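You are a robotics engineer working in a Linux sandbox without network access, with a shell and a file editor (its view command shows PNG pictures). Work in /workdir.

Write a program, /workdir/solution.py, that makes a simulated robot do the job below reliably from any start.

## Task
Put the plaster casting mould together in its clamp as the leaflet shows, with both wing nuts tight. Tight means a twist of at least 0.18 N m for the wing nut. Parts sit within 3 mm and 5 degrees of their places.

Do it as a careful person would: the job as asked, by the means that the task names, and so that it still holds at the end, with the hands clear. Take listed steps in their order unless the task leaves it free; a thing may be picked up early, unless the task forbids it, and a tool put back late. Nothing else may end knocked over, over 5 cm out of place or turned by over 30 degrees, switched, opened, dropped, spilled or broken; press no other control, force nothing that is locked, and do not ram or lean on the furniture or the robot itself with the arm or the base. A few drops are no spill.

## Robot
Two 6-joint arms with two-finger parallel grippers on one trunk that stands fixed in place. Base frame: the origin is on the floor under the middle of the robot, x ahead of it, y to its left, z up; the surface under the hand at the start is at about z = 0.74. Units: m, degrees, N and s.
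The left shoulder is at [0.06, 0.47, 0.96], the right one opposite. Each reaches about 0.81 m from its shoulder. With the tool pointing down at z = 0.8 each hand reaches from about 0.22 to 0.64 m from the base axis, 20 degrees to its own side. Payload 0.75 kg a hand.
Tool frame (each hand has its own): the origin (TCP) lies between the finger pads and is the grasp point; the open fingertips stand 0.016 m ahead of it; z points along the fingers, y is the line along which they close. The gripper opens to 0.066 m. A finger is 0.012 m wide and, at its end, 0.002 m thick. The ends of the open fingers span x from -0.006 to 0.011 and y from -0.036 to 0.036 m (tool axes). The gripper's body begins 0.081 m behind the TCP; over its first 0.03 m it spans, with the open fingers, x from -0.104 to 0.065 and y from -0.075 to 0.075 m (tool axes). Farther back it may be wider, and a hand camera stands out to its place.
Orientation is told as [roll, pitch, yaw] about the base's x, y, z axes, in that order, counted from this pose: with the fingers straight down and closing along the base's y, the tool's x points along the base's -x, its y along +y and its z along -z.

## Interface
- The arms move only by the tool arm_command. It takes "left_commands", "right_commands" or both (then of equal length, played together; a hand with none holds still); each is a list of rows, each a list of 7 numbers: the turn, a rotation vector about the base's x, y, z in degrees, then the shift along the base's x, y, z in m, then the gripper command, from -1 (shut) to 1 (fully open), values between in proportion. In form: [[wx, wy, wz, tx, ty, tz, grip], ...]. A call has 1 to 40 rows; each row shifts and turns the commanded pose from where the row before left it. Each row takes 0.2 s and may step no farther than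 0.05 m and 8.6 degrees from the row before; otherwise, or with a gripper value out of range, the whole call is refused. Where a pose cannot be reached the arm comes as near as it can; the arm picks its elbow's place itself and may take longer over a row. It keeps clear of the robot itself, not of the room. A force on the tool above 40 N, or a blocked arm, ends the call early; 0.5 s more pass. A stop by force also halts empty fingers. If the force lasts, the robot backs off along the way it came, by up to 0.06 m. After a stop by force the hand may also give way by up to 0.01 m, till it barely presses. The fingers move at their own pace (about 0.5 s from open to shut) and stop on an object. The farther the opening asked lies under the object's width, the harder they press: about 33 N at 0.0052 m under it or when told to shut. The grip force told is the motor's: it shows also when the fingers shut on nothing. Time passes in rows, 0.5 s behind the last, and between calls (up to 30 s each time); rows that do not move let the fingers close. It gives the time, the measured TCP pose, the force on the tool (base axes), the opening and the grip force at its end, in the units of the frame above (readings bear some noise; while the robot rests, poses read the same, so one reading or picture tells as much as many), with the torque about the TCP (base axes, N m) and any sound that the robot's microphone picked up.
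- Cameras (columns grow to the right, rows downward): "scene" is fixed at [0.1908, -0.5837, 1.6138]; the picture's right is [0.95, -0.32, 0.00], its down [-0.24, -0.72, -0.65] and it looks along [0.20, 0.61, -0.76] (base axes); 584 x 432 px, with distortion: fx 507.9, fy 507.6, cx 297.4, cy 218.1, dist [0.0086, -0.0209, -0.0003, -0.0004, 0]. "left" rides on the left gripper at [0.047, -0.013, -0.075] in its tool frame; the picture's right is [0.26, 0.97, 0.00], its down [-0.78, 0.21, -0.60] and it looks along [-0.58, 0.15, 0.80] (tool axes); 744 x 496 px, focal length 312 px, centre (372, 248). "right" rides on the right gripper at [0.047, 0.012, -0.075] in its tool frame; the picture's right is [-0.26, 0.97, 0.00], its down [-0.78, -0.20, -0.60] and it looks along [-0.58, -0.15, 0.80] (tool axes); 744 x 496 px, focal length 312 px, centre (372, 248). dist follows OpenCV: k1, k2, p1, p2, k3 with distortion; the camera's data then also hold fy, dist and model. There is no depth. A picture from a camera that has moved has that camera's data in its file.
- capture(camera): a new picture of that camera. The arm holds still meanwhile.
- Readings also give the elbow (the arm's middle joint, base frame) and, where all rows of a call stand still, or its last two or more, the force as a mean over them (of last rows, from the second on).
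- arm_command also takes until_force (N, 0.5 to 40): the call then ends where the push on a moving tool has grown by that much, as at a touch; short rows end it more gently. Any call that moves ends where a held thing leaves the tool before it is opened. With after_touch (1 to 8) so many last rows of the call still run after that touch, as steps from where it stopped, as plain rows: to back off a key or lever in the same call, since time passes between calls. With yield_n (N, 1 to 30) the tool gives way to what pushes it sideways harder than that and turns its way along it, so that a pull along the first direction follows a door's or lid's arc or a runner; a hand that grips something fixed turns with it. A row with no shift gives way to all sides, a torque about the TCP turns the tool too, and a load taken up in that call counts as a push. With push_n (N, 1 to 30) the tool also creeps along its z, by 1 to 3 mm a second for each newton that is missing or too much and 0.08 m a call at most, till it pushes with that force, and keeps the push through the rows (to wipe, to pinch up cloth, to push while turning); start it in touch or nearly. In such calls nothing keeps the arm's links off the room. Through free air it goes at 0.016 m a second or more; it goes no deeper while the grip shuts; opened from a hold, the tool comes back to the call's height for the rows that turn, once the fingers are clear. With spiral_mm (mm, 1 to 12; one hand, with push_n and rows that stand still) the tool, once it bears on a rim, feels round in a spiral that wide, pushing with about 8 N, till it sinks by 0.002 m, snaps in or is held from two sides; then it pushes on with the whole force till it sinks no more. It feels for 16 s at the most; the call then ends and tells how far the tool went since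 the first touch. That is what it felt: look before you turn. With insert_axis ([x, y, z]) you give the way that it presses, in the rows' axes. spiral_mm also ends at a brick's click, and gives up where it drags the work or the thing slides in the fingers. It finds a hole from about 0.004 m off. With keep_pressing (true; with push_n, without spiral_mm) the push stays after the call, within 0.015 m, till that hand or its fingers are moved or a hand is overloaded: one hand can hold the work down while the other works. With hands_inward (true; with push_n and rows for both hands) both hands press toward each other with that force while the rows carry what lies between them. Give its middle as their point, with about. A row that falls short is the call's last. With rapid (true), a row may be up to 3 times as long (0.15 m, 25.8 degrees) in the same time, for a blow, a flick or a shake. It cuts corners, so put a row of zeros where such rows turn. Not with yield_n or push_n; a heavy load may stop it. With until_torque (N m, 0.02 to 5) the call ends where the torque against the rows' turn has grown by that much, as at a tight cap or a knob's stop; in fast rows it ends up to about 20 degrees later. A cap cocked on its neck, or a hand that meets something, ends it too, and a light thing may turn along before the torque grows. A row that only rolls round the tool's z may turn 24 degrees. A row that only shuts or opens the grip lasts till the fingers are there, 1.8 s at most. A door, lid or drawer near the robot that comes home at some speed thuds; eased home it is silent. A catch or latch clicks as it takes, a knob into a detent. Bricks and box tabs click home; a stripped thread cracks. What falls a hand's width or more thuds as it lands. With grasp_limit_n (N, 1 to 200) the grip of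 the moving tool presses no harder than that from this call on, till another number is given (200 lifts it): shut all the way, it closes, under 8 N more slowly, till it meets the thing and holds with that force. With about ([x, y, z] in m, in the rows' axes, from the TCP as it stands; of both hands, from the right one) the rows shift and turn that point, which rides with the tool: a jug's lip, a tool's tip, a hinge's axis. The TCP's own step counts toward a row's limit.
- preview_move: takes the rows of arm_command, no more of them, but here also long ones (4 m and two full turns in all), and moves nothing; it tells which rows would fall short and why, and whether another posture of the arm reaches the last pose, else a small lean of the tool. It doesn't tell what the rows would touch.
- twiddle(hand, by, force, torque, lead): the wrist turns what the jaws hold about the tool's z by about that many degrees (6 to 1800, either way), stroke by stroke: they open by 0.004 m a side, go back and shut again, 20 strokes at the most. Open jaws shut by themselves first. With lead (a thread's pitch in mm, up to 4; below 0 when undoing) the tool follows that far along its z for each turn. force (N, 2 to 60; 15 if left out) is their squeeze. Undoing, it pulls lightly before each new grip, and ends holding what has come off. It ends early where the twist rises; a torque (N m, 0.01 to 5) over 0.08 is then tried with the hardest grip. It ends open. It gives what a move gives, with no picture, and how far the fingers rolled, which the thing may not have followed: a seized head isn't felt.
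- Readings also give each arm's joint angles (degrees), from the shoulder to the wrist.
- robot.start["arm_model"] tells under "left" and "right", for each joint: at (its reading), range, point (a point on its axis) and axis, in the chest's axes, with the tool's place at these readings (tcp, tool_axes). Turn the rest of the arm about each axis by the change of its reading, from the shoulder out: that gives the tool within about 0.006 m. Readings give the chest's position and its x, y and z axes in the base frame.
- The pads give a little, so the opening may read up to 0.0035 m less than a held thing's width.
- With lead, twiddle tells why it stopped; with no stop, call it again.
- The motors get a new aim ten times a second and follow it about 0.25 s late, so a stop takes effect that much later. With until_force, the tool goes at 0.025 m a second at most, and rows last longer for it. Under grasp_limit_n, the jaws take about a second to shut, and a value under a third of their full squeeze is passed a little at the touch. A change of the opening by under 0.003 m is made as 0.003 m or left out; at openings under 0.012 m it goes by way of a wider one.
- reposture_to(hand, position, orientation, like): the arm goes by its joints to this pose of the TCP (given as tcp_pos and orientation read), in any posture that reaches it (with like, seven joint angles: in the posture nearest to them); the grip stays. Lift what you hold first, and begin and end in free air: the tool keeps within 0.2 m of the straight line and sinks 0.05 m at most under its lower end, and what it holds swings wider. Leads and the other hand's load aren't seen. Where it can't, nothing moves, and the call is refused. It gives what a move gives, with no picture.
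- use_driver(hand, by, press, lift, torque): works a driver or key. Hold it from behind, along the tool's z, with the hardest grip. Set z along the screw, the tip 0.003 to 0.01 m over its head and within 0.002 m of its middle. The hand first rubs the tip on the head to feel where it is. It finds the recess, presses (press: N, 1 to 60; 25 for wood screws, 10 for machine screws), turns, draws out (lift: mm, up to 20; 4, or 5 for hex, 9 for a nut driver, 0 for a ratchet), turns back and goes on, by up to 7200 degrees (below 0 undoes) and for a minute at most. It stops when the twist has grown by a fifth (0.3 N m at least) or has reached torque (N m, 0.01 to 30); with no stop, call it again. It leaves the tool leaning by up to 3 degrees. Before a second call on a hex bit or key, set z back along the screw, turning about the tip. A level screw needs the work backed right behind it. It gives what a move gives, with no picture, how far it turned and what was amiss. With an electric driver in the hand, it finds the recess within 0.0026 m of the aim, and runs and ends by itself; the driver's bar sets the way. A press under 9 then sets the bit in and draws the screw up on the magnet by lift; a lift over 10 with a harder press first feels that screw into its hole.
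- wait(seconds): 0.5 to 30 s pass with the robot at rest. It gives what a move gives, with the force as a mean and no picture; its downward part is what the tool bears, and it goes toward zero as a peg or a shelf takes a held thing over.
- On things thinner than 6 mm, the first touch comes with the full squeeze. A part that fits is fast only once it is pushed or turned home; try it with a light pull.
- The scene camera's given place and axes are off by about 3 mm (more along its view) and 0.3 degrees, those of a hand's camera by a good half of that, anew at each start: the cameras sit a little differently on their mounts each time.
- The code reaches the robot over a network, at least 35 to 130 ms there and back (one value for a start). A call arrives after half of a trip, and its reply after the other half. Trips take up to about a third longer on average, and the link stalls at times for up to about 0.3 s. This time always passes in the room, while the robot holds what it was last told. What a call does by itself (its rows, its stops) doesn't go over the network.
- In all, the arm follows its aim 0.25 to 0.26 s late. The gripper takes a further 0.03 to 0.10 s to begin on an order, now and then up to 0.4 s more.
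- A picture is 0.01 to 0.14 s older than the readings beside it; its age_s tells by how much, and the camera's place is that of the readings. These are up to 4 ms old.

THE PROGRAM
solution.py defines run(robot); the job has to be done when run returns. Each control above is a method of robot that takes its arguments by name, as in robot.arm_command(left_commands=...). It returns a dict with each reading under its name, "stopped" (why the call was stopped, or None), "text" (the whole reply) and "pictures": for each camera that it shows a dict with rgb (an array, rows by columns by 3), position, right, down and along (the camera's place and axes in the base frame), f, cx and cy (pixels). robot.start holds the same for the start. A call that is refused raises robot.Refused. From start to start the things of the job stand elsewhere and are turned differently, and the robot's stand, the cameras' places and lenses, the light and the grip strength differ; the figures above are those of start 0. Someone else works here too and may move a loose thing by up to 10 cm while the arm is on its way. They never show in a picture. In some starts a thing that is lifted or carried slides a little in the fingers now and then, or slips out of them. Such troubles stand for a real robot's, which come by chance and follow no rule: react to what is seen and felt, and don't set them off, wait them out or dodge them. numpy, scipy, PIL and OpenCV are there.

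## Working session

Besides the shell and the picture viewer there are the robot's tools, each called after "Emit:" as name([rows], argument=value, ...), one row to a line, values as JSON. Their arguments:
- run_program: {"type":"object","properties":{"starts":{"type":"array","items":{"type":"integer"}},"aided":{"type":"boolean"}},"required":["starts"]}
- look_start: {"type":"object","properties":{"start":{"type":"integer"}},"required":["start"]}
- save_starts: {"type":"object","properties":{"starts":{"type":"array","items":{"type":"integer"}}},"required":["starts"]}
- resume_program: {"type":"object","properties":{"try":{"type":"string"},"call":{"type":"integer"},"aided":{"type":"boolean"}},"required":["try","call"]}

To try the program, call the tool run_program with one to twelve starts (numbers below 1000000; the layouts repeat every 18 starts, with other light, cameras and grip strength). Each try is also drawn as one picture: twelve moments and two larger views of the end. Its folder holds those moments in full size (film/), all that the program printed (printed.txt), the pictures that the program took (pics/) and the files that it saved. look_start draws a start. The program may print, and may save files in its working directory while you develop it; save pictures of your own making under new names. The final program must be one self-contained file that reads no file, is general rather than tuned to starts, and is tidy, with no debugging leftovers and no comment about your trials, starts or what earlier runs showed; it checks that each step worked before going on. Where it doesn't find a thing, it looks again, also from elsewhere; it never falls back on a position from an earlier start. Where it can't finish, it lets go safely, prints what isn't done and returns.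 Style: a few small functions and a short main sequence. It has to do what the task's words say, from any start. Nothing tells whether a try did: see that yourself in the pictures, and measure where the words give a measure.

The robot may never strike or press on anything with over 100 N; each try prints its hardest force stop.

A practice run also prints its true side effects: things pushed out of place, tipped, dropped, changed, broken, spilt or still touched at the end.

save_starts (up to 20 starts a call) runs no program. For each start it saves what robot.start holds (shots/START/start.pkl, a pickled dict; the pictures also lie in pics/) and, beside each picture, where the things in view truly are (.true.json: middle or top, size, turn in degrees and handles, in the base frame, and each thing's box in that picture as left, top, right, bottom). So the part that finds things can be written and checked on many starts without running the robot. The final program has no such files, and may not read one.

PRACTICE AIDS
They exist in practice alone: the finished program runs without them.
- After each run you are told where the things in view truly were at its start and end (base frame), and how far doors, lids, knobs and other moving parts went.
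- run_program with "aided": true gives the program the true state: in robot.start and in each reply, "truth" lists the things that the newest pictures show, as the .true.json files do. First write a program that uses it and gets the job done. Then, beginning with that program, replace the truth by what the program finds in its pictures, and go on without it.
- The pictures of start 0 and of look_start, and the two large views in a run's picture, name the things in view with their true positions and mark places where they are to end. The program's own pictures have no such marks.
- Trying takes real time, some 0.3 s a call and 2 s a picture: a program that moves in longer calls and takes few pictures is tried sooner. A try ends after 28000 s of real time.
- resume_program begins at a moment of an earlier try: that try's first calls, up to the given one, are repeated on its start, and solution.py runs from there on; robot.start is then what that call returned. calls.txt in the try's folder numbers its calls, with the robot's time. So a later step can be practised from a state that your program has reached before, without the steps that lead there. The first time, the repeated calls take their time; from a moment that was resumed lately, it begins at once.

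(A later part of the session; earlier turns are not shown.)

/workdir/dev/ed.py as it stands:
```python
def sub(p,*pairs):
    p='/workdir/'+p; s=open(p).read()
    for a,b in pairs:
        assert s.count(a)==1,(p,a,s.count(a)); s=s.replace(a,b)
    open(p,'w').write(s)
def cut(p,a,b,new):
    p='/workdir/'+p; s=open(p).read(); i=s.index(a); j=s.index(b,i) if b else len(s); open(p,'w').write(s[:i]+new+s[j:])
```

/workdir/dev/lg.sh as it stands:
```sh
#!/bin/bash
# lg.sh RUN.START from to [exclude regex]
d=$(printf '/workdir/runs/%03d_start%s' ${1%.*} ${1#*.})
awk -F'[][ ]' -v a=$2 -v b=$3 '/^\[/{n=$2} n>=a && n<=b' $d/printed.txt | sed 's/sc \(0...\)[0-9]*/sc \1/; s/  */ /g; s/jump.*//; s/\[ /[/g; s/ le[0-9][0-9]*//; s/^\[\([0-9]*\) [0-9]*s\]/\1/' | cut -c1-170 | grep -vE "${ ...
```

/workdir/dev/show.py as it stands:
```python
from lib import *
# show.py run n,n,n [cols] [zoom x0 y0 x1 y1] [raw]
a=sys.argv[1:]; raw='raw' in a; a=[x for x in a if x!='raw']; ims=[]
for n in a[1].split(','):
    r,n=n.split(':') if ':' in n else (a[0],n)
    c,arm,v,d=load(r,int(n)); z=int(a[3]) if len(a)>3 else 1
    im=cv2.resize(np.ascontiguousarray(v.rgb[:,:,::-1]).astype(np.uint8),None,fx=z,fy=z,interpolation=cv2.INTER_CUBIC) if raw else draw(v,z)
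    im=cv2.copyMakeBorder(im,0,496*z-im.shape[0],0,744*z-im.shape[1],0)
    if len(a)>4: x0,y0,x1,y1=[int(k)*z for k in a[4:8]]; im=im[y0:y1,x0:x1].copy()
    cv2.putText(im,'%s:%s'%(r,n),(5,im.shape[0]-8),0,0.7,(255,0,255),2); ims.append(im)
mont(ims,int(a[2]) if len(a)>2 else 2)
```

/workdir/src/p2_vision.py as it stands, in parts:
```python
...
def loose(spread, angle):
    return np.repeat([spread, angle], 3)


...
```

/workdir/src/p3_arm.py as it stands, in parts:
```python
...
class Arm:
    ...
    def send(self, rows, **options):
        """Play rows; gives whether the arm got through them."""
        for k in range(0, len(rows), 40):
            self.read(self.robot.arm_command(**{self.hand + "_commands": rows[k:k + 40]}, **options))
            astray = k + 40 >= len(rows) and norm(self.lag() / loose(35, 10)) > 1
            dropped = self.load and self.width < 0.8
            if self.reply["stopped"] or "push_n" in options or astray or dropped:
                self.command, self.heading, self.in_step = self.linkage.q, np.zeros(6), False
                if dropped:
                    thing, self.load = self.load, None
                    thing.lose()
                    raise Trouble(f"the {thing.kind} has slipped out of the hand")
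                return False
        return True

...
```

```bash
cd /workdir/dev; python ev.py 61
```

```text
== 061_start90 survey 34 | 47#13 foot l t25/w42 [62 astray [54.9 55.7 47.4 -23.3 59.8 -115.6] [55.1 58.3 48.3 -23.4 5] (7,3,1) | 87#28 side r t-15/w16 (1) | 115#39 side r t-5/w16 * () | 138#45 side l t30/l-5/w16 (0) | 171#56 side r t-25/l-5/w16 (4,1) [202 astray [41.7 64. 27.7 -20.7 62.6 -104.1] [41.6 67.5 26. -19.6 64.] | 203#69 side l t25/l15/w16 * () | 227#75 side l t-15/w16 (2) | 256#86 collar l t-15/w24 (6,0) | 290#99 bar l t-30/w50 (27,16,-0) | 326#114 nut r t5/w38 * () | 350#120 nut l t-10/w38 (7,0) | 383#133 nut r t-10/w38 (4,1) | 412 l-nut l t4 g7.96: 7.5 6.9 6.3 5.6 4.9 4.3 3.8 3.3 2.8 2.1 1.6 | 494 r-nut r t4 g8.01: 7.4 6.7 6.0 5.4 4.5 3.9 3.3 2.8 2.0 1.1 | 562 r-nut r t4 g1.12: 1.1 | 577 l-nut l t4 g0.88: -0.3 -1.0 -0.6 | 654 r-nut r t4 g0.86: 0.8 -0.2 [715 STOP : torque grew by amount asked] -0.2 | 723 l-nut l t4 g-0.85: -0.9 
  !! The mould is together and both wing nuts are tight.
  real 1895 cpu 288
== 061_start91 survey 31 | 44#12 foot l t35/w42 (0) [72 astray [58.2 44.3 66.1 -25.2 47. -132.7] [58.5 47. 66.8 -25.2 47.] | 73#23 side l t30/l-5/w16 
  !! Trying again, since the side has turned too far in the hand.
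  * () | 93#29 side l t30/l-5/w16 
  !! Trying again, since the side has turned too far in the hand.
  * () | 110#35 side l t35/l-5/w16 
  !! Trying again, since the side has turned too far in the hand.
  * () | 128#41 side l t35/l-5/w16 
  !! Trying again, since the side has turned too far in the hand.
  * () | 151#47 side r t5/w16 * () [172 astray [67.4 50.5 53.8 -30. 69.3 -102.1] [67.7 53.1 54.8 -29.8 69] | 173#53 side l t30/l-5/w16 (0) | 210#64 side r t5/w16 * () | 233#70 side l t-30/w16 (1) [262 astray [26.3 55.5 40.8 21.5 74.5 -68.7] [26.1 57.7 43.2 21.4 73.8] | 263#81 side r t-20/w16 * () [287 astray [47.5 53. 55. 48.8 46.1 -66.2] [47.2 55.5 55.8 48.6 45.7 -] | 288#87 side l t-45/l-5/w16 [290 astray [48.4 46.4 43.1 -30.3 51.3 50.9] [48.2 48.8 43.5 -29.6 51.] [292 astray [48.5 46.3 42.9 -31. 51.1 51.] [48.3 49.1 43. -30.4 51.4 5] 
  !! Trying again, since the arm was stopped on its way.
  * () [313 astray [55.3 54.8 51.4 44.2 42.1 -55.5] [55. 57.5 52. 44.2 42. -5] | 314#93 side l t-45/l-5/w16 (0) | 345#104 side l t-20/l5/w16 (-0) | 374#115 collar l t30/w24 [386 astray [40.8 45.5 54.8 -20.1 54.4 -125.4] [40.6 47.9 55.7 -19.7 5] (8,0) | 412#128 bar l t40/w50 (27,15,-0) | 448#143 nut l t-20/w38 [460 astray [30.3 44.4 45.9 4.5 68.5 -3.4] [30.6 47. 46.5 4.5 68.9 -3.] (7,7,16,10,6,7,24,16,4,0) | 515#172 nut r t-35/w38 (7,0) | 541 l-nut l t13 g7.79: 7.1 6.6 5.9 5.4 4.7 4.1 3.6 3.1 2.6 1.7 1.1 | 629 r-nut r t31 g7.56: [635 astray [37.9 48.9 37.6 1.8 60.2 159.2] [38.1 51.2 38.8 1.8 60.1 1] 6.7 6.2 [649 astray [40.1 48.7 39.8 2.4 58.7 159.2] [40.4 51. 41.1 2.1 58.6 15] 5.7 [658 astray [38.2 48.2 39.8 1.9 59. 159.2] [38.5 50.5 40.9 1.9 59.1 15] 5.1 [666 astray [37.1 48.5 39.8 1.8 58.9 159.2] [37.3 50.8 41.3 2. 58.5 15] 4.7 4.7 [680 astray [38. 48.5 39.6 2. 59.5 159.1] [38.3 51.3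 40.2 2.1 59.8 159] 4.3 3.7 3.3 [700 astray [38.4 48.8 40.7 2. 58.4 159.2] [38.6 50.8 42.4 2.2 58.1 15] 3.1 [710 astray [37.4 48.5 41.2 1.9 59.2 159.1] [37.4 50.4 42.9 2. 58.8 15] 3.3 [720 astray [37.9 48.9 40.1 2.2 58.1 159.2] [38. 50.9 41.8 1.9 57.9 16] 3.2 2.5 2.2 [742 astray [38.4 48.4 40.1 2.4 57.4 106.] [38.7 50.4 41.8 2.5 57.2 10] 2.5 [749 astray [37.8 48.8 40. 2. 59.2 159.] [37.9 50.6 42.5 1.9 58.2 159.] 2.4 1.9 2.7 [768 astray [37.5 48.5 40.5 2. 59.4 159.] [37.8 50.7 41.5 2. 59.6 159.] 2.3 2.0 [782 astray [38.1 48.6 40.3 2.4 58.9 71.7] [38.4 50.9 41.4 2.3 58.9 72] 2.4 [790 astray [38.1 49.2 40. 2.4 59.4 159.1] [38.2 51.3 41.7 2.4 59.3 15] 1.7 [798 astray [37.9 48.8 39.5 2.3 58.6 11.5] [38.3 50.5 41.5 2.1 58.1 12] 1.6 | 802 r-nut r t28 g1.70: 1.0 0.6 | 869 l-nut l t13 g1.03: 0.2 -0.3 -0.9 -0.8 | 961 r-nut r t28 g0.37: 0.0 -0.2 0.2 | 1021 l-nut l t13 g-0.74: -0.4 
  !! The mould is together and both wing nuts are tight.
  real 2446 cpu 389
== 061_start92 survey 25 | 37#10 foot l t-15/w42 [50 astray [48.2 56.6 43.6 -0.6 60.3 2.3] [47.9 58.9 45. -0.6 60. 2.6] [63 astray [48. 56.5 44.2 -0.3 61.2 2.2] [47.9 59.3 44.6 -0.2 61.3 2.] (8,6,5,19,2,0) | 91#31 side r t-15/w16 (4,1) | 122#44 side r t-5/w16 * () | 145#50 side l t30/l-5/w16 [157 astray [38.2 53.2 44. 23.4 58.7 123.4] [38.4 56.3 43.4 23.3 59.5 ] (6,7,9,14,0) | 194#69 side r t-15/w16 (0) [223 astray [29.2 56.8 43.9 25.9 47.2 134.2] [29.2 59.6 44.2 25. 47.4 ] | 224#80 side l t35/w16 * () | 250#86 side l t-15/w16 (3,-0) | 281#99 collar l t-15/w24 [298 astray [48.1 44.7 53.2 9.4 64.3 -47.3] [48.2 47.2 54. 9.5 64.6 -4] [314 astray [48.1 44.2 53.7 10.1 64.5 -47.1] [48.1 47.3 53.6 10.2 65.1] (4,5,6,6,4,2) [336 astray [15. 59.8 45.5 -1.5 41.4 3.] [15.3 62.1 46.4 -1.4 41. 3.2]] | 337#120 bar l t-30/w50 (22,14,-0) | 373#135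 nut r t0/w38 * () | 394#141 nut l t-10/w38 (7,6,20,15,7,0) | 443#162 nut r t15/w38 (-1) | 464 l-nut l t4 g7.86: 7.3 6.8 6.3 5.7 5.3 4.8 4.4 3.8 3.0 2.1 1.1 | 553 r-nut r t4 g7.84: 7.4 6.7 6.0 5.4 4.6 3.9 3.2 2.7 2.2 1.4 | 623 r-nut r t4 g1.72: 0.5 -0.1 -0.5 | 707 l-nut l t4 g1.07: 0.3 | 732 r-nut r t4 g-0.44: -0.5 -0.5 | 760 l-nut l t4 g-0.03: -0.1 
  !! The mould is together and both wing nuts are tight.
  real 1958 cpu 305
== 061_start93 survey 25 [36 astray [34.2 52.6 52.7 3.1 78. -17.3] [34.4 55.3 53.6 3.1 77.9 -1] | 37#10 foot l t5/w42 * () 
  !! Trying again, since the foot has slipped out of the hand.
  
  !! Trying again, since the foot is not where it was.
  [82 astray [69.9 57.7 47.1 -9.2 44.3 16.8] [70.2 60.5 47.8 -9.1 44.3 ] | 83#21 foot r t-30/w42 [85 astray [48.1 46.6 40.4 -22.9 72.8 51.6] [48.1 50.1 39.4 -22.1 73.] [99 astray [47.4 54.8 50.1 -24.4 56.6 58.6] [47.6 57.4 50.7 -23.8 57.] [118 astray [47. 55.3 48.6 -22.2 57.8 56.6] [47.3 58.2 48.8 -22.1 58.1] (6,6,5,6,6,4,5,13,4,2) | 155#50 side r t30/l5/w16 (0) | 184#61 side r t35/w16 (3,0) | 217#74 side r t-15/w16 (1) [244 astray [18.7 54.3 45.8 12.6 50.3 -25.8] [18.4 56.8 47.4 12.5 49.8] | 245#85 side r t-30/w16 * () | 268#91 side r t-15/w16 (2,0) | 300#104 collar l t5/w24 * () [321 astray [64.4 59.6 44.3 -21.7 50.7 45.3] [64.6 62.5 45.5 -21.7 51.] | 322#110 collar r t-30/w24 (4,1) [355 astray [16.4 60.7 39.7 17.1 64.5 94.8] [16.6 63.7 40. 16.9 65.1 9] | 356#123 bar l t15/l-10/w10 * () [381 astray [64.3 57.8 48.6 -3.3 41.5 5.7] [64. 60.3 49.1 -3.5 41.6 5.] | 382#130 bar r t-30/w50 (26,17,-1) | 420#145 nut r t5/w38 * () | 441#151 nut l t-25/w38 [442 heard: thud] 
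  !! Trying again, since the nut has slipped out of the hand.
  | 459#156 nut r t-25/w18 * () | 484#162 nut l t25/w38 [485 heard: thud] 
  !! Trying again, since the nut has slipped out of the hand.
  | 502#167 nut l t-25/w38 [504 heard: thud] 
  !! Trying again, since the nut has slipped out of the hand.
  
     529#174 RESCUE nut at [327. -48. 8.] ridge r 500 dir 60 | 541#177 nut r t30/w38 * () 
     553#180 RESCUED True nut at [322. 97. 10.] up r 455 dir 269 | 564#183 nut l t30/w38 (4,-0) 
     586#193 RESCUE nut at [574. 197. 8.] back r 582 dir 190 | 598#196 nut l t10/w38 * () 
     608#199 RESCUED True nut at [319. 192. 7.] back r 380 dir 137 
     608#199 RESCUE nut at [319. 192. 7.] back r 380 dir 137 [618 astray [63.2 62.1 49.3 44.4 30.5 -59.6] [62.9 64.7 49.6 44.6 30.3] | 619#202 nut r t-45/w38 * () 
     631#205 RESCUED True nut at [488. -401. 10.] up r 434 dir 234 | 641#208 nut r t-10/w38 (4,0) | 668 l-nut l t19 g7.69: 7.0 6.5 5.9 5.5 4.8 4.3 3.6 3.1 2.6 2.2 1.8 0.9 | 762 r-nut r t4 g7.69: 7.0 6.2 5.8 5.2 4.6 4.2 3.7 3.3 2.7 1.8 1.2 | 836 r-nut r t4 g1.13: -0.5 -0.4 | 895 l-nut l t19 g0.84: 0.5 0.3 | 939 r-nut r t4 g-0.35: [952 STOP : torque grew by amount asked] -0.7 | 960 l-nut l t19 g0.22: -0.3 [995 STOP : torque grew by amount asked] -0.0 
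  !! The mould is together and both wing nuts are tight.
  real 2492 cpu 489
== 061_start94 survey 25 [36 astray [29.8 63.4 44.7 7. 29.4 -14.] [29.7 65.4 45.8 7.1 29.3 -14] | 39#10 nut l t-40/s-18/w4 * () | 67#16 foot l t5/w42 (4,-0) [102 astray [49.4 51.4 48.5 -12.1 64.8 39.6] [49.5 53.5 50.1 -11.8 64.] | 103#29 side l t-15/w16 (2,0) | 139#42 side l t10/w16 (1) | 168#53 side r t-5/w16 * () | 192#59 side l t5/w16 (1) [224 astray [33. 51.9 48. 6.8 59.7 -26.4] [33. 54.2 49.7 6.9 60. -26.4] | 225#70 side r t-20/w16 * [231 astray [61.5 52.1 50.7 9.4 58. -31.7] [61.9 54.6 51. 9.2 58.6 -31] () | 253#76 side l t10/w16 (0) | 283#87 collar l t5/w24 (5,0) | 316#100 bar l t0/l5/w10 * () | 338#106 bar l t5/w50 (26,14,0) | 375#121 nut l t0/w38 (6,0) | 409#134 nut l t-5/w38 (6,0) | 434 l-nut l t4 g8.16: 7.6 7.0 6.4 5.8 5.4 4.9 4.4 3.8 3.2 2.4 1.7 1.1 | 529 r-nut l t4 g7.76: 7.1 6.5 5.9 5.4 4.6 4.2 3.8 3.4 2.8 2.3 1.4 | 611 r-nut l t4 g2.64: 0.9 0.7 | 651 l-nut l t4 g2.52: 1.1 | 675 r-nut l t4 g1.16: 0.4 [712 STOP : torque grew by amount asked] 0.3 | 718 l-nut l t4 g0.49: -0.0 0.0 
  !! The mould is together and both wing nuts are tight.
  real 1871 cpu 268
== 061_start95 survey 25 | 37#10 foot l t-15/w42 (4,0) [67 astray [27.5 58.8 39.7 26.3 55.1 -58.8] [27.2 61.7 40.1 26.5 55.8] | 68#23 side r t-35/l-5/w16 [70 astray [30.3 56.7 38.2 24.7 61.1 -55.7] [30.2 59.3 38.6 24.4 61.2] [78 astray [38.7 52. 48.4 27. 54.6 -58.9] [38.3 54.9 48.3 26.7 54.9 -] (1) | 102#34 side l t-15/w16 (4,2) | 135#47 side r t-20/w16 [153 astray [50.6 46.4 57.2 -20.2 62. 60.1] [51. 48.5 58.8 -20. 61.7 6] (15,5,0,14,9,-0) | 200#72 side r t10/w16 * () [224 astray [65.4 41. 71. -2.7 33.4 9.3] [65.5 43.4 72.5 -2.9 32.8 9.4] | 225#78 side l t-30/w16 [233 astray [37.9 54.7 38.5 26.8 62.3 -55.3] [37.9 57.2 39.2 26.5 62.3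] [250 astray [37.6 55.9 38.6 27.8 62.9 -55.7] [37.6 58.2 39.8 27.7 62.6] (4,7,25,17,0) [277 astray [30.4 66. 37.1 53.5 48.8 103.1] [30.1 68.9 36.7 52.9 49.1 ] 
  !! Trying again, since the fingers did not get a good hold of the side.
  
  !! Trying again, since the fingers did not get a good hold of the side.
  
     303#104 RESCUE side at [727. 203. 49.] ridge r 718 dir 288 
     303#104 RESCUED False side at [727. 203. 49.] ridge r 718 dir 288 
  !! Stopped: the side is out of reach. Not done: front side, collar, bar, left wing nut, right wing nut, tightening.
  real 1546 cpu 425
== 061_start96 survey 25 | 38#10 foot l t-20/w42 [51 astray [46.8 54.4 49. 4.4 55.1 -13.2] [46.5 56.9 49.9 4.2 55.2 -1] [66 astray [46.5 55.2 47.8 4.2 57.4 -13.1] [46.6 57.3 49.1 3.9 57.4 -] [82 astray [46.1 54.1 50.3 5.2 54.8 -13.6] [46.4 56.9 50.6 4.9 55.1 -] [98 astray [46.3 54. 50.4 5.1 54. -13.4] [46.3 56.6 51.1 5.1 54.2 -13] [115 astray [46.4 54.4 49.3 4.7 55.2 -13.1] [46.4 57.1 50. 4.6 55.7 -1] 
  !! Trying again, since the foot does not go into its place.
  * () | 148#56 foot l t25/w42 [163 astray [54.1 57.3 45. -24. 62.7 -115.] [54.5 60.4 45.1 -23.6 62.9] (5,6,5,5,4,0) | 202#77 side r t-15/w16 (1) | 230#88 side r t-5/w16 * () | 252#94 side l t30/l-5/w16 [260 astray [39.6 53.7 43.3 20. 59. 127.2] [39.3 56.4 43.5 19.8 59.3 1] (6,1) | 287#107 side r t15/w16 (1) [317 astray [29.8 60.7 43. 37. 33.9 -62.6] [29.7 63.5 43.4 36.8 33.9 -] | 318#118 side r t-50/s-20/l-5/w16 * [323 astray [65.6 58.5 52. 15. 13.2 -28.] [66. 61. 52.5 14.7 13.9 -27.] () | 343#125 side l t15/w16 (1) | 374#136 collar l t-15/w24 (1) | 403#147 bar l t-45/s16/w50 * () | 428#153 bar r t30/w50 (29,16,0) | 465#168 nut l t-10/w38 (4,-0) | 498#181 nut r t-10/w38 (7,0) | 524 l-nut l t4 g7.89: 7.5 6.8 6.3 5.6 5.0 4.5 4.0 3.6 3.1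 2.2 1.7 0.5 | 609 r-nut r t4 g7.59: 6.9 6.4 5.7 5.0 4.3 3.6 3.0 2.5 1.7 1.6 | 674 r-nut r t4 g1.67: 0.7 0.0 -0.4 -0.3 | 772 l-nut l t4 g1.05: 1.3 | 798 r-nut r t4 g-0.30: -0.4 | 820 l-nut l t4 g0.68: [835 STOP : force on tool passed its limit at 40 N ] 0.1 [847 STOP : torque grew by amount asked] 0.1 
  !! The mould is together and both wing nuts are tight.
  real 2154 cpu 363
== 061_start97 survey 34 | 47#13 foot l t25/w42 [56 astray [39.7 55. 48.2 -17.1 56.9 -130.] [39.4 57.3 49.2 -16.7 57.] [76 astray [39.3 55.1 48.2 -17. 57.3 -130.1] [39.5 57.6 49.1 -16.7 57] (9,4,6,18,8,-0) [98 astray [53.8 54.4 50.8 -28.4 40.8 47.8] [54. 57.3 50.6 -28. 41.4 ] 
  !! Trying again, since the fingers did not get a good hold of the side.
  [111 astray [52.6 57.8 42.7 -23.8 43.6 41.8] [52.7 60.9 43.6 -23.8 43.] | 112#37 side l t-40/w16 [114 astray [44. 44.8 40.1 -23.7 62.2 46.6] [44.2 47.8 40. -23.4 62.5 ] [116 astray [44.2 44.9 41.6 -24.2 60.8 47.1] [44.2 47.7 41.8 -23.5 60.] 
  !! Trying again, since the arm was stopped on its way.
  * () | 139#43 side l t35/w16 (3,1) 
     161#53 NO PLAN 
     161#53 RESCUE side at [433. -253. 35.] up r 432 dir 106 
     172#55 SHOVE right cost 0.4 [394. -308. 8.] -> [463. -284. 8.] tilt 0 
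     174#56 RESCUED True side at [438. -237. 35.] up r 444 dir 103 
     174#56 NO PLAN 
     174#56 RESCUE side at [438. -237. 35.] up r 444 dir 103 
     174#56 RESCUED False side at [438. -237. 35.] up r 444 dir 103 
     174#56 RESCUE side at [541. -306. 35.] up r 508 dir 137 
     174#56 RESCUED False side at [541. -306. 35.] up r 508 dir 137 
     174#56 RESCUE side at [523. -158. 35.] up r 559 dir 345 
     174#56 RESCUED False side at [523. -158. 35.] up r 559 dir 345 
  !! Stopped: the side is out of reach. Not done: left side, right side, front side, collar, bar, left wing nut, right wing nut, tightening.
  real 712 cpu 146
== 061_start98 survey 25 | 36#10 foot r t-20/w42 (4,3,3) | 71#25 side r t30/l5/w16 (3,0) | 106#38 side r t35/w16 (7,1) | 140#51 side r t15/w16 (0) [172 astray [14.1 61.3 32.6 23.1 64.4 95.9] [13.9 63.6 33.4 22.6 64.8 ] | 173#62 side r t25/l15/w16 * () | 195#68 side r t-15/w16 (0) | 224#79 collar l t40/w24 [236 astray [42.8 52.3 46. 32.5 54.5 112.1] [42.9 54.7 47. 32.2 54.7 1] (1) | 254#90 bar l t-15/w50 * () | 277#96 bar r t30/w50 [302 astray [32.3 44.7 49.4 27.6 67.9 115.8] [32.1 47.2 50.3 27.3 68.1] (26,26,46,33,29,21,-0) | 333#119 nut r t5/w38 * () [354 astray [59. 59.4 43.2 12.4 54.2 -38.6] [58.7 61.8 44.3 12.5 53.9 ] | 355#125 nut l t-25/w38 (8,0) | 386#138 nut r t-10/w38 (6,-0) | 411 l-nut l t19 g8.31: 7.5 6.8 6.2 5.5 5.0 4.5 4.0 3.5 2.9 2.0 1.4 | 493 r-nut r t4 g7.48: 7.1 6.6 6.0 5.4 4.9 4.3 3.9 3.5 3.0 2.1 1.0 | 567 r-nut r t4 g0.67: 0.3 | 583 l-nut l t19 g0.93: 0.5 0.3 0.0 -0.0 | 667 r-nut r t4 g0.46: -0.0 | 701 l-nut l t19 g-0.11: -0.4 
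  !! The mould is together and both wing nuts are tight.
  real 1894 cpu 274
== 061_start99 survey 25 [35 astray [61.1 55. 48.3 -0.9 69.6 -4.4] [61.3 57.6 49.6 -1. 69.6 -4] | 36#10 foot r t-5/w42 (0) [68 astray [23.7 51.9 47.4 17. 69. -68.5] [23.5 54. 49.5 16.9 68.3 -6] | 69#21 side r t-20/w16 
  !! Trying again, since the side has slipped out of the hand.
  | 88#26 side r t-15/w16 (0) | 116#37 side r t15/w16 
  !! Trying again, since the side has slipped out of the hand.
  | 149#47 side r t30/w16 [152 astray [52.1 39.2 72.4 -29.5 48. -122.8] [52.8 37.1 71. -30.3 48.] [155 astray [51.9 39.2 72.4 -29. 48.2 -122.7] [52.5 37. 71. -30.1 48.5] 
  !! Trying again, since the arm was stopped on its way.
  * () | 182#53 side r t-15/w16 [184 astray [49.2 49.4 48. -14.8 72.5 48.2] [53.5 50.7 49.3 -12.3 72.4] [187 astray [49.8 51.1 47.2 -15.3 72.9 48.6] [50.7 48.4 45. -15.9 72.8] 
  !! Trying again, since the arm was stopped on its way.
  * () | 210#59 side r t-15/w16 [212 astray [48.6 48.7 48.8 -13.8 72. 47.8] [53.1 49.9 49.7 -11.1 71.9] [215 astray [49.1 48.5 50.9 -13.7 70.4 47.9] [50.1 45.8 49.1 -14.1 70.] 
  !! Trying again, since the arm was stopped on its way.
  * () | 239#65 side l t0/w16 * () | 259#71 side l t0/w16 * () | 276#77 side l t0/w16 * () | 294#83 side l t0/w16 * () | 313#89 side l t0/w16 * () | 334#95 side l t0/w16 * () | 352#101 side l t0/w16 * () | 369#107 side l t0/w16 * () | 386#113 side l t0/w16 * () | 404#119 side l t0/w16 * () | 421#125 side l t0/w16 * () | 438#131 side l t0/w16 * () | 457#137 side l t0/w16 * () | 475#143 side l t0/w16 * () 
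  !! Stopped: the left side could not be put in place. Not done: left side, right side, front side, collar, bar, left wing nut, right wing nut, tightening.
  real 1971 cpu 520
```

```bash
cd /workdir/dev; python - <<'E'
from ed import *
sub('src/p3_arm.py',('loose(35, 10)','loose(70, 12)'))
E
./lg.sh 61.99 116 262 "MARK|settle" | cut -c1-190; python show.py 61.99 40,42,47,48,53,54 2
```

```text
116 look 37 right si100 si93 nu84 nu91 
116 held w 15.9 sc 0.92 [-10.8 36.2 68.7 23.1 0.6 -177.8] err [1.9 0.3 1.2]
116 PICK side right t15 s0 l0 w16 w 15.9 in hand [0.1 -0.3 -0.1 0.3 0.2 0.7] score 0.93
116 PLACE side left side [0. 0. 14. 0. 0. 0.] cost 0.0
122 look 38 right cl75 fo32 si6 si90 
123 look 39 left cl73 fo76 si89 si71 
123 held w 14.2 sc 0.86 [-17.1 33.5 82.4 24.9 5. -177.1] off [1.8 15.2 12.6] rot [3.3 0.7 0.3] err [2.6 1.1 0.6]
126 look 40 right cl76 fo60 si85 si91 
127 look 41 left cl81 fo91 si91 si95 
127 held w 13.9 sc 0.95 [-17.3 32.7 82.7 25. 5.9 -176.9] off [1.8 7.1 15.5] rot [0.4 -0.1 0.1] err [2.8 1.4 0.5]
130 look 42 right cl79 fo61 si93 si82 
131 look 43 left cl79 fo91 si90 si81 
131 held w 13.9 sc 0.93 [-18.6 31.8 83. 25.9 7. -176.1] off [0.1 5.1 6.2] rot [1.3 0. -0. ] err [3.2 2.4 0.2]
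132 STOPPED stopped in row 4 (right hand): the held thing left the tool; the commanded pose is now the measured one
Trying again, since the side has slipped out of the hand.
137 look 44 scene cl60 fo57 co64 ba79 si97 si97 si?0 si74 nu?22 nu?0 39.0s
137 PLAN side at [398.7 -330.5 35. ] right t30 s0 l0 w16 cost 1.9 seat margin 5 0.6s
141 look 45 right si100 si? nu97 nu91 
144 look 46 right si100 si? nu94 
149 look 47 right si97 si? 
149 held w 17.4 sc 0.96 [-28.2 37.4 60. 44.7 -3.8 -168.1] off [-90.8 -264.2 -9.9] rot [0.3 -1.2 173.1] err [1.1 0.5 0.1]
149 PICK side right t30 s0 l0 w16 w 17.4 in hand [-0.5 -1.6 -1.7 -4. 0.2 5.1] score 0.97
149 PLACE side left side [0. 0. 14. 0. 0. 0.] cost 0.0
152 TEXT astray [52.1 39.2 72.4 -29.5 48. -122.8] [52.8 37.1 71. -30.3 48.1 -123.2] [52.9 37.1 0. 70.9 -30.5 48.1 -123.1] 12
155 TEXT astray [51.9 39.2 72.4 -29. 48.2 -122.7] [52.5 37. 71. -30.1 48.5 -123.1] [52.6 37. 0. 70.9 -30.1 48.5 -123.1] 15
Trying again, since the arm was stopped on its way.
155 PLACE side spot [346.1 65.1 0. 0. 0. 120. ] cost 4.1
161 look 48 right co100 si76 si? 
161 held w 17.7 sc 0.97 [-28.9 43.4 53.6 50.5 -12.4 -169.1] off [6.5 1.8 21.5] rot [0.6 -7.2 1.7] err [3.1 1.4 3.3]
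164 look 49 right si96 si? 
164 held w 17.7 sc 0.95 [-29. 43.4 53.6 51. -12.7 -169. ] off [0.3 0.5 8.9] rot [-0. -0. 0.] err [3.3 1.5 0.9]
171 look 50 right si100 si? 
171 PLACED side off [2.5 -1.6 -0. 0. 0. -0. ] score 1.00 
171 PLAN side at [320.2 53. 35. ] right t-15 s0 l0 w16 cost 2.6 seat margin 5 0.6s
174 look 51 right co97 si100 si? 
177 look 52 right co94 si98 si? 
182 look 53 right co92 si78 si? 
182 held w 15.9 sc 0.78 [18.6 -34.4 68.1 -2.1 15.3 0.2] err [4.4 1. 0.4]
182 PICK side right t-15 s0 l0 w16 w 15.9 in hand [0.5 0. -1.6 -2. 0.3 0.5] score 0.78
182 PLACE side left side [0. 0. 14. 0. 0. 0.] cost 0.0
184 TEXT astray [49.2 49.4 48. -14.8 72.5 48.2] [53.5 50.7 49.3 -12.3 72.4 47.5] [53.5 50.9 0. 49. -12.3 72.5 47.4] 68
187 TEXT astray [49.8 51.1 47.2 -15.3 72.9 48.6] [50.7 48.4 45. -15.9 72.8 48.1] [50.7 48.6 0. 44.8 -15.9 72.9 48.1] 11
Trying again, since the arm was stopped on its way.
187 PLACE side spot [350.2 50. 0. 0. 0. 90. ] cost 5.0
191 look 54 right co100 si74 si? 
191 held w 15.7 sc 0.88 [24.8 -36.5 67.9 -0.2 20.3 -0.2] off [4.5 -8.8 8.9] rot [-5.8 -1.5 0.2] err [4.5 0.8 -0.3]
194 look 55 right co95 si86 si? 
194 held w 15.7 sc 0.85 [24.9 -36.4 68. -0.4 20.4 -0.1] off [2.7 0.1 8.6] rot [0.3 0.5 -0.4] err [4.1 0.9 -0.4]
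199 look 56 right co92 si99 si? 
199 PLACED side off [2.8 1.8 0. 0. 0. 0.2] score 0.99 
199 PLAN side at [318.2 52.7 35. ] right t-15 s0 l0 w16 cost 4.5 seat margin 5 6.2s
201 look 57 right cl95 co95 si96 si? 
203 look 58 right co97 si95 si? 
210 look 59 right co98 si88 si? 
210 held w 15.9 sc 0.87 [17.6 -35.8 68.1 -0.8 14.7 0.4] err [2.9 2.4 -1.1]
210 PICK side right t-15 s0 l0 w16 w 15.9 in hand [0.2 0.3 -1. -0.7 -0.3 0.5] score 0.88
210 PLACE side left side [0. 0. 14. 0. 0. 0.] cost 0.0
212 TEXT astray [48.6 48.7 48.8 -13.8 72. 47.8] [53.1 49.9 49.7 -11.1 71.9 46.5] [53.1 50. 0. 49.6 -11.1 72. 46.5] 48
215 TEXT astray [49.1 48.5 50.9 -13.7 70.4 47.9] [50.1 45.8 49.1 -14.1 70.1 47.7] [50.1 45.9 0. 49. -14.1 70.1 47.6] 12
Trying again, since the arm was stopped on its way.
215 PLACE side spot [350.2 50. 0. 0. 0. 90. ] cost 5.3
219 look 60 right co97 si56 si? 
219 held w 14.5 sc 0.88 [27.1 -35.5 77.2 -1.5 19.6 -0. ] off [2.3 -6.4 2.3] rot [-4.7 0.7 0.5] err [3.7 1.5 -0.8]
221 look 61 right co98 si86 si? 
221 held w 14.5 sc 0.86 [27. -35.6 77.5 -1.5 19.4 0.1] off [-1.7 0.6 4.6] rot [-0.4 0.2 -0.3] err [3.4 1.8 -1.4]
227 look 62 right co94 si95 si? 
227 PLACED side off [2.3 -3.2 0. -0. 0. 0. ] score 0.95 
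227 PLAN side at [323.2 52.3 35. ] left t0 s0 l0 w16 cost 5.4 SPOT margin 5 6.2s
232 look 63 left cl95 si99 si? 
234 look 64 left cl94 si100 si? 
239 look 65 left cl94 si95 si? 
239 held w 16.2 sc 0.94 [4. 35.3 68.5 -0.5 1.7 -179.6] err [2.6 1.6 0.5]
239 PICK side left t0 s0 l0 w16 w 16.2 in hand [0.5 -0.4 -1.2 1.1 0.3 0.4] score 0.95
239 PLACE side spot [346.1 115.1 0. 0. 0. 120. ] cost 5.2
241 look 66 left cl80 fo53 co86 si93 si? si26 nu?42 nu81 
241 held w 16.2 sc 0.92 [4. 35.2 68.5 -0.5 1.9 -179.6] off [0.8 -6.6 18.9] rot [-0.9 -0.1 -0.2] err [3.8 0.9 -0.1]
243 look 67 left cl81 fo52 co89 si95 si? si20 nu? 
243 held w 16.2 sc 0.94 [3.9 35.2 68.6 -0.4 2. -179.6] off [0.6 -1.1 10.4] rot [-0.2 -0.1 -0.2] err [3.5 1. -0.6]
248 look 68 left cl74 fo65 co84 ba87 si99 si? si28 nu?25 nu85 
248 PLACED side off [1.5 -0.5 0. 0. 0. 0.1] score 0.99 
248 PLAN side at [319.7 101.5 35. ] left t0 s0 l0 w16 cost 5.4 SPOT margin 5 5.5s
250 look 69 left cl83 fo68 co87 ba96 si100 si? si62 nu?36 nu61 
254 look 70 left cl82 fo61 co84 si100 si? si24 nu?34 
259 look 71 left cl82 fo74 co89 si96 si? si25 nu? 
259 held w 16.2 sc 0.95 [3.1 36.1 68.6 0.8 0.5 -179.8] err [3.5 0.7 -0.3]
259 PICK side left t0 s0 l0 w16 w 16.2 in hand [0.4 -0.5 -0.6 0.3 -0.5 0.2] score 0.96
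259 PLACE side spot [346.1 115.1 0. 0. 0. 120. ] cost 5.2
261 look 72 left cl82 fo58 co87 si95 si? si27 nu? 
261 held w 16.2 sc 0.94 [3.1 36. 68.7 0.8 0.6 -179.8] off [-2.4 -0.8 18.3] rot [-0.2 0.1 0. ] err [3.6 1.4 -0.7]
```

View /tmp/a.png

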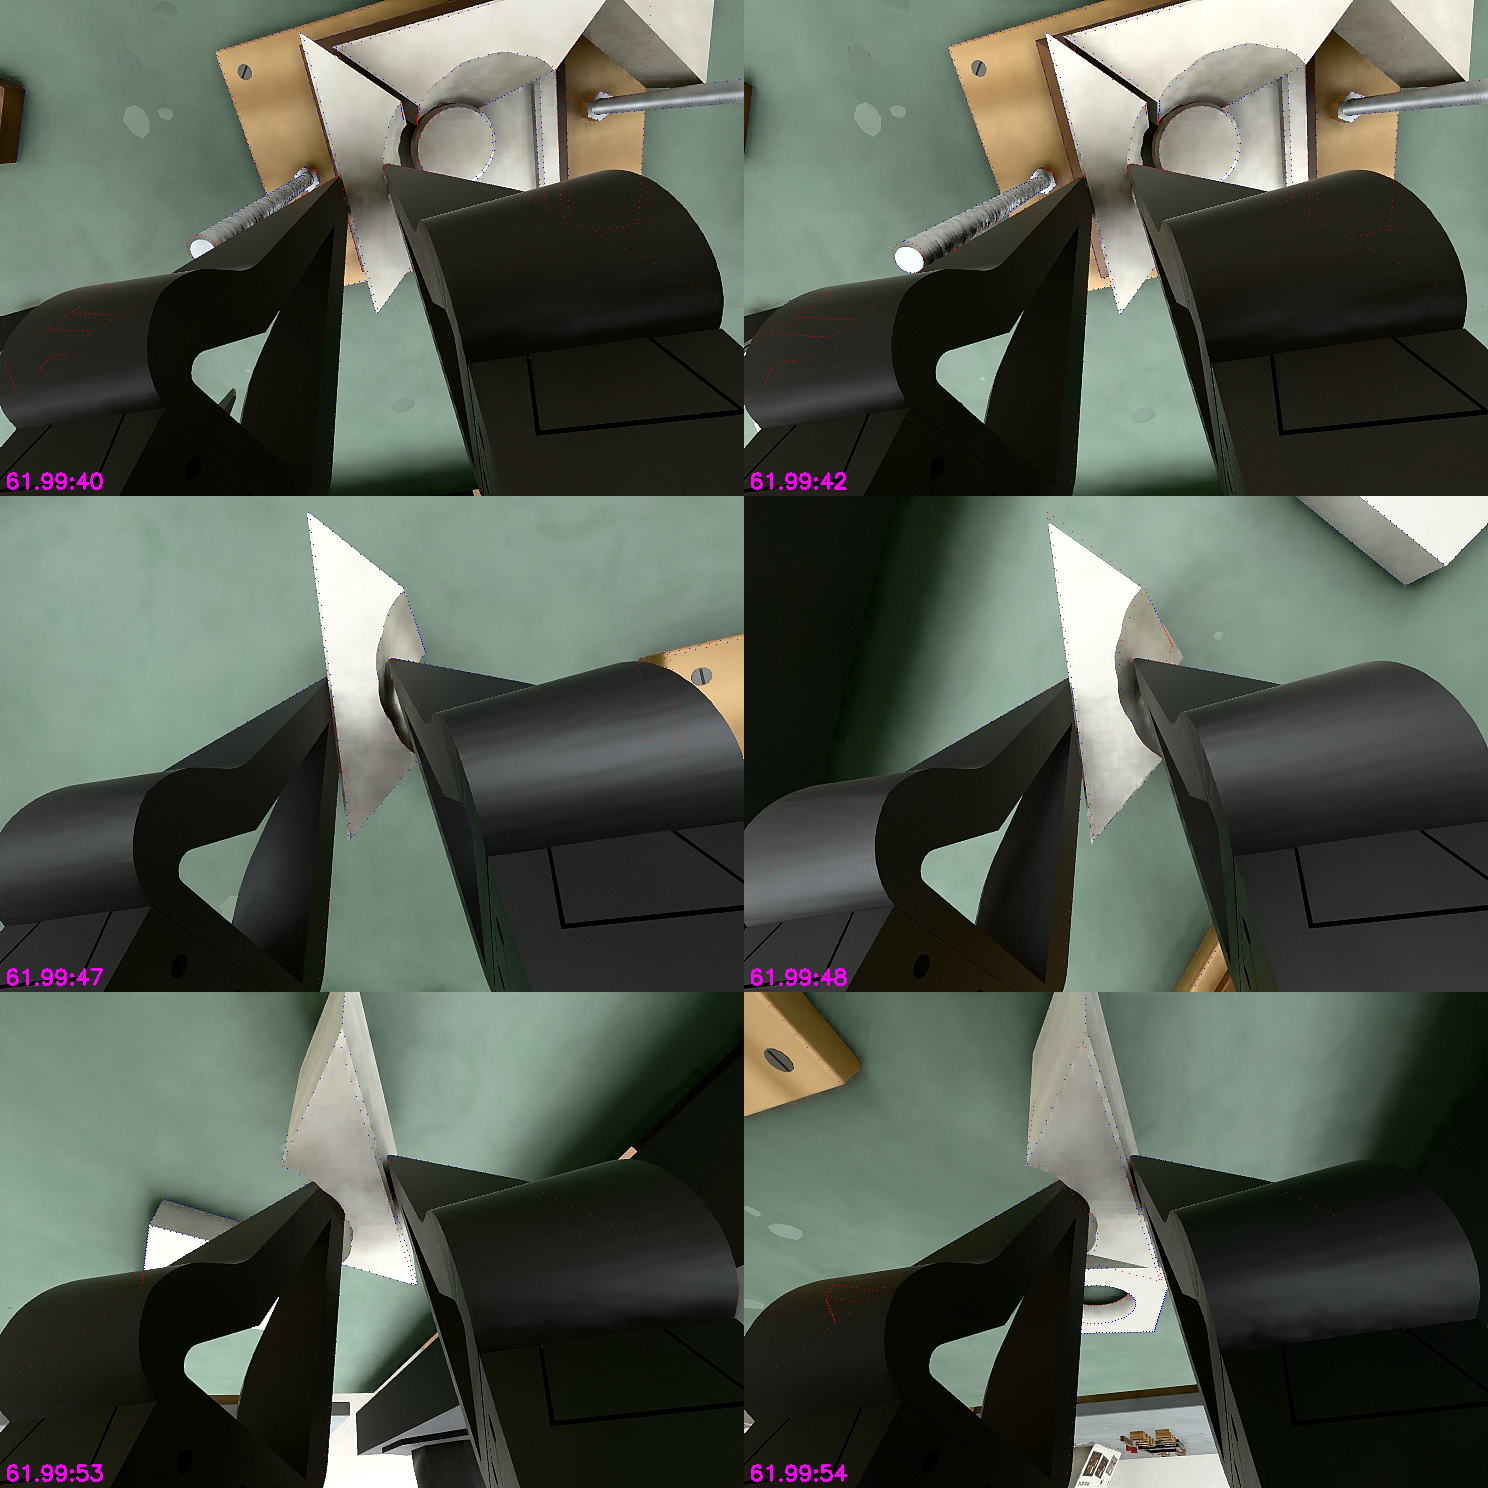

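```bash
cd /workdir/dev; ./lg.sh 61.95 135 305 "MARK|settle" | cut -c1-170; ./lg.sh 61.97 139 175 "MARK|settle" | cut -c1-170
```

```text
135 look 47 right cl57 ba83 si97 nu95 
135 held w 16.2 sc 0.97 [23.6 36.4 66.4 31.5 -0.5 177.2] err [2.7 8.3 -0.2]
135 PICK side right t-20 s0 l0 w16 w 16.2 in hand [1.2 -0.2 -1.4 0.3 0.1 -0.1] score 0.97
135 PLACE side right side [0. 0. 14. 0. 0. 180.] cost 0.0
140 look 48 right cl69 si96 si72 si100 
141 look 49 left cl88 fo92 si90 si97 si77 si95 nu84 
141 held w 16.2 sc 0.77 [25.9 35.4 65. 35.2 -2.1 176.4] off [17.3 2. 69.6] rot [2.3 -2. -0.6] err [0.3 7.5 0.6]
143 look 50 right cl58 fo47 si8 si46 nu88 
144 look 51 left cl89 fo90 si90 si52 si27 si81 nu80 nu74 
144 held w 18.9 sc 0.18 [25.9 35.4 65. 35.2 -2.1 176.4] off [-9.9 -9.8 -10.5] rot [-2.1 2.3 0.6] err [-3.7 7.5 -19.6]
147 look 52 right cl60 fo61 si9 si83 
148 look 53 left cl92 fo85 si93 si68 si34 si83 nu84 nu68 
148 held w 18.9 sc 0.54 [29.1 38.4 51.7 47.9 5.3 170.9] off [-2.7 1. 14.9] rot [4.4 8.5 2.6] err [-4.9 8.4 -11.6]
150 look 54 right cl64 fo55 si16 si44 
151 look 55 left cl92 fo83 si91 si50 si81 nu85 nu63 
151 held w 18.9 sc 0.50 [30.6 38.4 51.4 48.3 5.4 170.3] off [1.2 -0.3 5.4] rot [0.1 0.3 0.3] err [-4.2 8.7 -11.6]
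153 TEXT astray [50.6 46.4 57.2 -20.2 62. 60.1] [51. 48.5 58.8 -20. 61.7 60.5] [50.9 48.6 0. 58.6 -19.9 61.9 60.3] 2
155 look 56 right fo59 si8 si64 nu88 
156 look 57 left cl90 fo83 si91 si39 si28 si85 nu84 nu61 
156 held w 18.9 sc 0.10 [30.6 38.4 51.5 48.3 5.4 170.3] off [-18.2 -9.8 0.2] rot [2.4 11.4 3.1] err [-5.8 8.9 -9.5]
159 look 58 right fo21 si10 si13 si25 nu71 
160 look 59 left cl88 fo88 si91 si41 si41 si81 nu85 nu69 
160 held w 18.9 sc 0.62 [21.9 40.9 47.9 42.6 10.6 173.6] off [2.5 -3.8 13.6] rot [3. -3.6 -0.9] err [-3.3 9.2 -7.5]
163 look 60 right cl89 fo52 si30 si43 nu60 
164 look 61 left cl90 fo80 si90 si41 si34 si84 nu83 nu84 
164 held w 18.9 sc 0.55 [18.8 41. 44.3 36.9 12.9 172.7] off [6.2 -0.5 9.2] rot [0.9 -3.2 2.2] err [-1.3 7.8 -2.9]
166 look 62 right cl90 fo53 si44 si44 nu77 
167 look 63 left cl87 fo82 si92 si51 si82 nu83 nu80 
167 held w 18.9 sc 0.52 [22.1 41.9 51. 36.9 11.8 173.1] off [2.5 2.6 -0. ] rot [0.1 -0.6 -0.8] err [-1.6 7.7 -10. ]
170 look 64 right cl80 fo49 si94 si61 nu83 
171 look 65 left cl88 fo80 si92 si60 si84 nu83 nu80 
175 look 66 left cl92 fo68 si0 si100 si91 nu86 nu87 
180 look 67 right cl79 fo58 si0 si85 si100 
185 look 68 left cl83 fo61 si2 si85 si100 
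190 look 69 right cl73 fo50 co73 ba98 si0 si93 si100 
190 PLACED side off [-0.4 -1. 0. 0. -0. -1.4] score 0.93 
190 PLAN side at [481.2 -406.9 35. ] right t10 s0 l0 w16 cost 11.1 SPOT margin 5 3.8s
194 look 70 right si100 si? 
196 look 71 right si97 si? 
200 look 72 right si88 si? 
200 held w 16.2 sc 0.88 [-6.1 -36.1 69.6 -0.4 -10.7 -0.6] err [3.4 5.9 -0.2]
200 PICK side right t10 s0 l0 w16 w 16.2 in hand [1.1 0.4 0.3 -0.3 -0.7 -0.7] score 0.88
200 PLACE side spot [293.9 -115.1 0. 0. 0. -60. ] cost 10.2
204 look 73 right cl63 fo44 si87 si? nu90 
204 held w 16.2 sc 0.87 [-6.4 -35.7 69.7 -0.7 -10.8 -0.9] off [0.8 3.1 19.1] rot [0.6 -0.7 -0. ] err [-0.6 4.8 0.1]
207 look 74 right cl60 si88 si? nu85 
207 held w 16.2 sc 0.88 [-6.5 -35.5 69.7 -0.9 -10.8 -0.9] off [-2.7 -1.2 8.4] rot [-0.3 0.3 0.2] err [-0.5 4. 1.4]
213 look 75 right cl61 fo53 si100 si? nu86 
213 PLACED side off [-0.1 0.8 -0. -0. -0. -0.1] score 1.00 
213 PLAN side at [320.7 -99.5 35. ] left t-30 s0 l0 w16 cost 7.8 seat margin 5 3.9s
218 look 76 left cl94 fo93 si100 si? si67 nu90 nu89 
221 look 77 left cl91 fo87 si99 si? si29 nu84 nu68 
224 TEXT astray [65.4 41. 71. -2.7 33.4 9.3] [65.5 43.4 72.5 -2.9 32.8 9.4] [65.5 43.5 0. 72.2 -2.9 33. 9.4] 4
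225 look 78 left cl88 fo80 si89 si? si28 
225 held w 15.9 sc 0.88 [34.1 -37.3 64.9 0.8 29.9 2.2] err [-0.9 4.6 0. ]
225 PICK side left t-30 s0 l0 w16 w 15.9 in hand [-0.7 0.2 -2.9 1.4 -0.1 1.9] score 0.89
225 PLACE side back side [0. 0. 14. 0. 0. -90.] cost 0.0
231 look 79 left si77 si?32 si97 si54 nu78 
232 look 80 right cl83 fo100 ba99 si66 si? si82 si64 
232 held w 15.6 sc 0.78 [34. -37. 65.4 0.7 29.7 2.4] off [3.7 -4.1 14.8] rot [-0.5 0.2 -1.1] err [-2.6 7.2 -0.2]
233 TEXT astray [37.9 54.7 38.5 26.8 62.3 -55.3] [37.9 57.2 39.2 26.5 62.3 -55.6] [37.9 57.4 0. 38.8 26.4 62.6 -55.6] 1
234 look 81 left si70 si? si97 si81 nu72 
235 look 82 right cl79 fo98 ba99 si57 si? si78 si68 
235 held w 15.6 sc 0.70 [34.1 -37. 65.4 0.7 29.8 2.4] off [5.4 -1.3 17.9] rot [-0. -0.5 -0.4] err [-3.3 6.7 -0.1]
239 look 83 left si72 si? si61 si81 
240 look 84 right cl84 fo96 ba99 si50 si? si78 si63 
240 held w 15.6 sc 0.70 [34.1 -36.9 65.4 0.6 30.1 2.4] off [0.5 -1.2 3.9] rot [0.2 -0.3 -0. ] err [-3.1 6.6 -0.1]
242 look 85 left si76 si? si65 si89 
243 look 86 right cl84 fo97 ba98 si70 si? si79 si76 
243 held w 15.6 sc 0.75 [34.4 -36.5 65.5 0.3 30.1 2.5] off [2.4 -0.7 7.1] rot [-0.5 -1.1 -0.2] err [-2.6 6.5 0.1]
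247 look 87 left fo53 si67 si? si97 si90 nu83 
248 look 88 right cl83 fo98 ba99 si47 si? si76 si72 
248 held w 15.6 sc 0.66 [34.7 -36.4 65.4 0.1 30.1 2.5] off [10. 1.6 25.1] rot [0.3 -1.1 0.2] err [-1.1 6.3 2.1]
250 TEXT astray [37.6 55.9 38.6 27.8 62.9 -55.7] [37.6 58.2 39.8 27.7 62.6 -55.7] [37.6 58.4 0. 39.4 27.7 62.8 -55.8] 1
252 look 89 left si72 si? si97 si91 nu78 
253 look 90 right cl84 fo98 ba98 si63 si? si78 si67 
253 held w 15.6 sc 0.70 [34.5 -36.6 65.3 0.3 29.9 2.5] off [5.7 0.1 16.7] rot [0. -0.1 -0.5] err [-1.8 6.9 -0.3]
257 look 91 left si67 si? si69 si57 
258 look 92 right cl81 fo96 ba99 si67 si? si78 si70 
258 held w 15.6 sc 0.66 [33.8 -36.4 66.2 0.2 29.4 2.7] off [-1.7 0.6 0.4] rot [-0.5 -0.1 0.3] err [-2.5 6.9 0.4]
261 look 93 left si86 si? si100 si98 nu92 
262 look 94 right cl89 fo97 ba100 si65 si? si76 si75 
262 PLACED side off [-0.7 -0.8 -0. -0. -0. 0.3] score 0.86 
267 look 95 scene cl75 fo48 co89 ba87 si55 si82 si59 si88 nu?48 nu?47 36.2s
267 PLAN side at [597.4 8.9 35. ] left t50 s0 l0 w16 cost 7.9 SPOT margin 5 4.9s
271 look 96 left cl74 fo45 si90 si65 si100 si33 nu90 nu87 
274 look 97 left cl69 fo35 si98 si69 si98 nu87 nu78 
277 TEXT astray [30.4 66. 37.1 53.5 48.8 103.1] [30.1 68.9 36.7 52.9 49.1 103.6] [30.1 69. 0. 36.6 53. 49.2 103.4] 1
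283 look 98 left cl75 fo43 si90 si?49 si100 si37 nu90 nu83 
Trying again, since the fingers did not get a good hold of the side.
286 look 99 scene cl77 fo46 co89 ba87 si21 si77 si54 si92 nu?48 nu?46 3.9s
286 PLAN side at [595.6 6.2 35. ] left t45 s0 l0 w16 cost 9.6 SPOT margin 5 4.3s
290 look 100 left cl77 fo51 si89 si59 si100 si35 nu92 nu87 
293 look 101 left cl68 fo35 si96 si59 si100 nu87 
298 look 102 left cl64 fo40 si91 si?9 si98 si47 nu93 nu79 
Trying again, since the fingers did not get a good hold of the side.
300 look 103 scene cl73 fo44 co90 ba88 si15 si?73 si51 si92 nu51 nu?48 32.1s
303 look 104 left cl90 fo55 si87 si76 si96 si98 nu91 nu? 
303 RESCUE side at [727. 203. 49.] ridge r 718 dir 288
303 shoving now inf 2s
303 RESCUED False side at [727. 203. 49.] ridge r 718 dir 288
Stopped: the side is out of reach. Not done: front side, collar, bar, left wing nut, right wing nut, tightening.
305 real 1546 cpu 425
 
139 look 43 left si66 nu100 
139 held w 17.9 sc 0.91 [-31.3 -38.1 58. 3.6 -33.9 -7.3] err [1.9 -2. -1.7]
139 PICK side left t35 s0 l0 w16 w 17.9 in hand [0.2 1.7 -0.9 5.5 1.1 -5.7] score 0.92
139 PLACE side back side [0. 0. 14. 0. 0. -90.] cost 0.0
145 look 44 left cl86 fo95 si58 
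146 look 45 right cl71 fo88 co74 si60 nu88 
146 held w 17.9 sc 0.60 [-31.9 -38. 56.8 3.8 -34.8 -7.4] off [-0.6 -9.7 23.8] rot [0.3 0.6 -0.9] err [1.2 -3.3 -0.2]
148 look 46 left cl86 fo94 si60 si79 
149 look 47 right cl72 fo79 co74 si75 nu91 
149 held w 17.9 sc 0.74 [-31.9 -38. 56.7 3.8 -34.7 -7.5] off [-2. -3.6 9.8] rot [0.4 0.3 0.2] err [1.1 -3.4 -0.2]
153 look 48 left cl80 fo94 si34 nu90 
154 look 49 right cl80 fo87 co71 si79 nu89 
154 held w 17.9 sc 0.79 [-31.4 -37.6 56.7 3.4 -35.2 -7. ] off [-0.4 1.1 2.7] rot [-0.3 0.6 -0.5] err [1. -3.6 0.7]
156 look 50 left cl85 fo97 si52 si53 nu91 
157 look 51 right cl76 fo87 co78 si85 nu91 
157 held w 17.9 sc 0.84 [-31.7 -37.9 56.8 3.7 -34.7 -7.3] off [0.8 0.2 0.6] rot [0. -0.8 0.3] err [0.7 -3.9 -0.4]
160 look 52 left cl92 fo100 si99 si91 nu89 
161 look 53 right cl74 fo88 co70 si81 nu90 
161 PLACED side off [-0.2 0.3 -0. 0. 0. 0. ] score 0.81 
161 NO PLAN
161 RESCUE side at [433. -253. 35.] up r 432 dir 106
161 shoving now inf 1s
165 look 54 right si100 
167 look 55 right si100 
172 SHOVE right cost 0.4 [394. -308. 8.] -> [463. -284. 8.] tilt 0
174 look 56 scene cl77 fo60 co97 ba93 si94 si98 si88 si95 nu74 nu?48 2.9s
174 RESCUED True side at [438. -237. 35.] up r 444 dir 103
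174 NO PLAN
174 RESCUE side at [438. -237. 35.] up r 444 dir 103
174 shoving now inf 1s
174 RESCUED False side at [438. -237. 35.] up r 444 dir 103
174 RESCUE side at [541. -306. 35.] up r 508 dir 137
174 shoving now inf 1s
174 RESCUED False side at [541. -306. 35.] up r 508 dir 137
174 RESCUE side at [523. -158. 35.] up r 559 dir 345
174 shoving now inf 1s
174 RESCUED False side at [523. -158. 35.] up r 559 dir 345
Stopped: the side is out of reach. Not done: left side, right side, front side, collar, bar, left wing nut, right wing nut, tightening.
174 real 712 cpu 146
 
```

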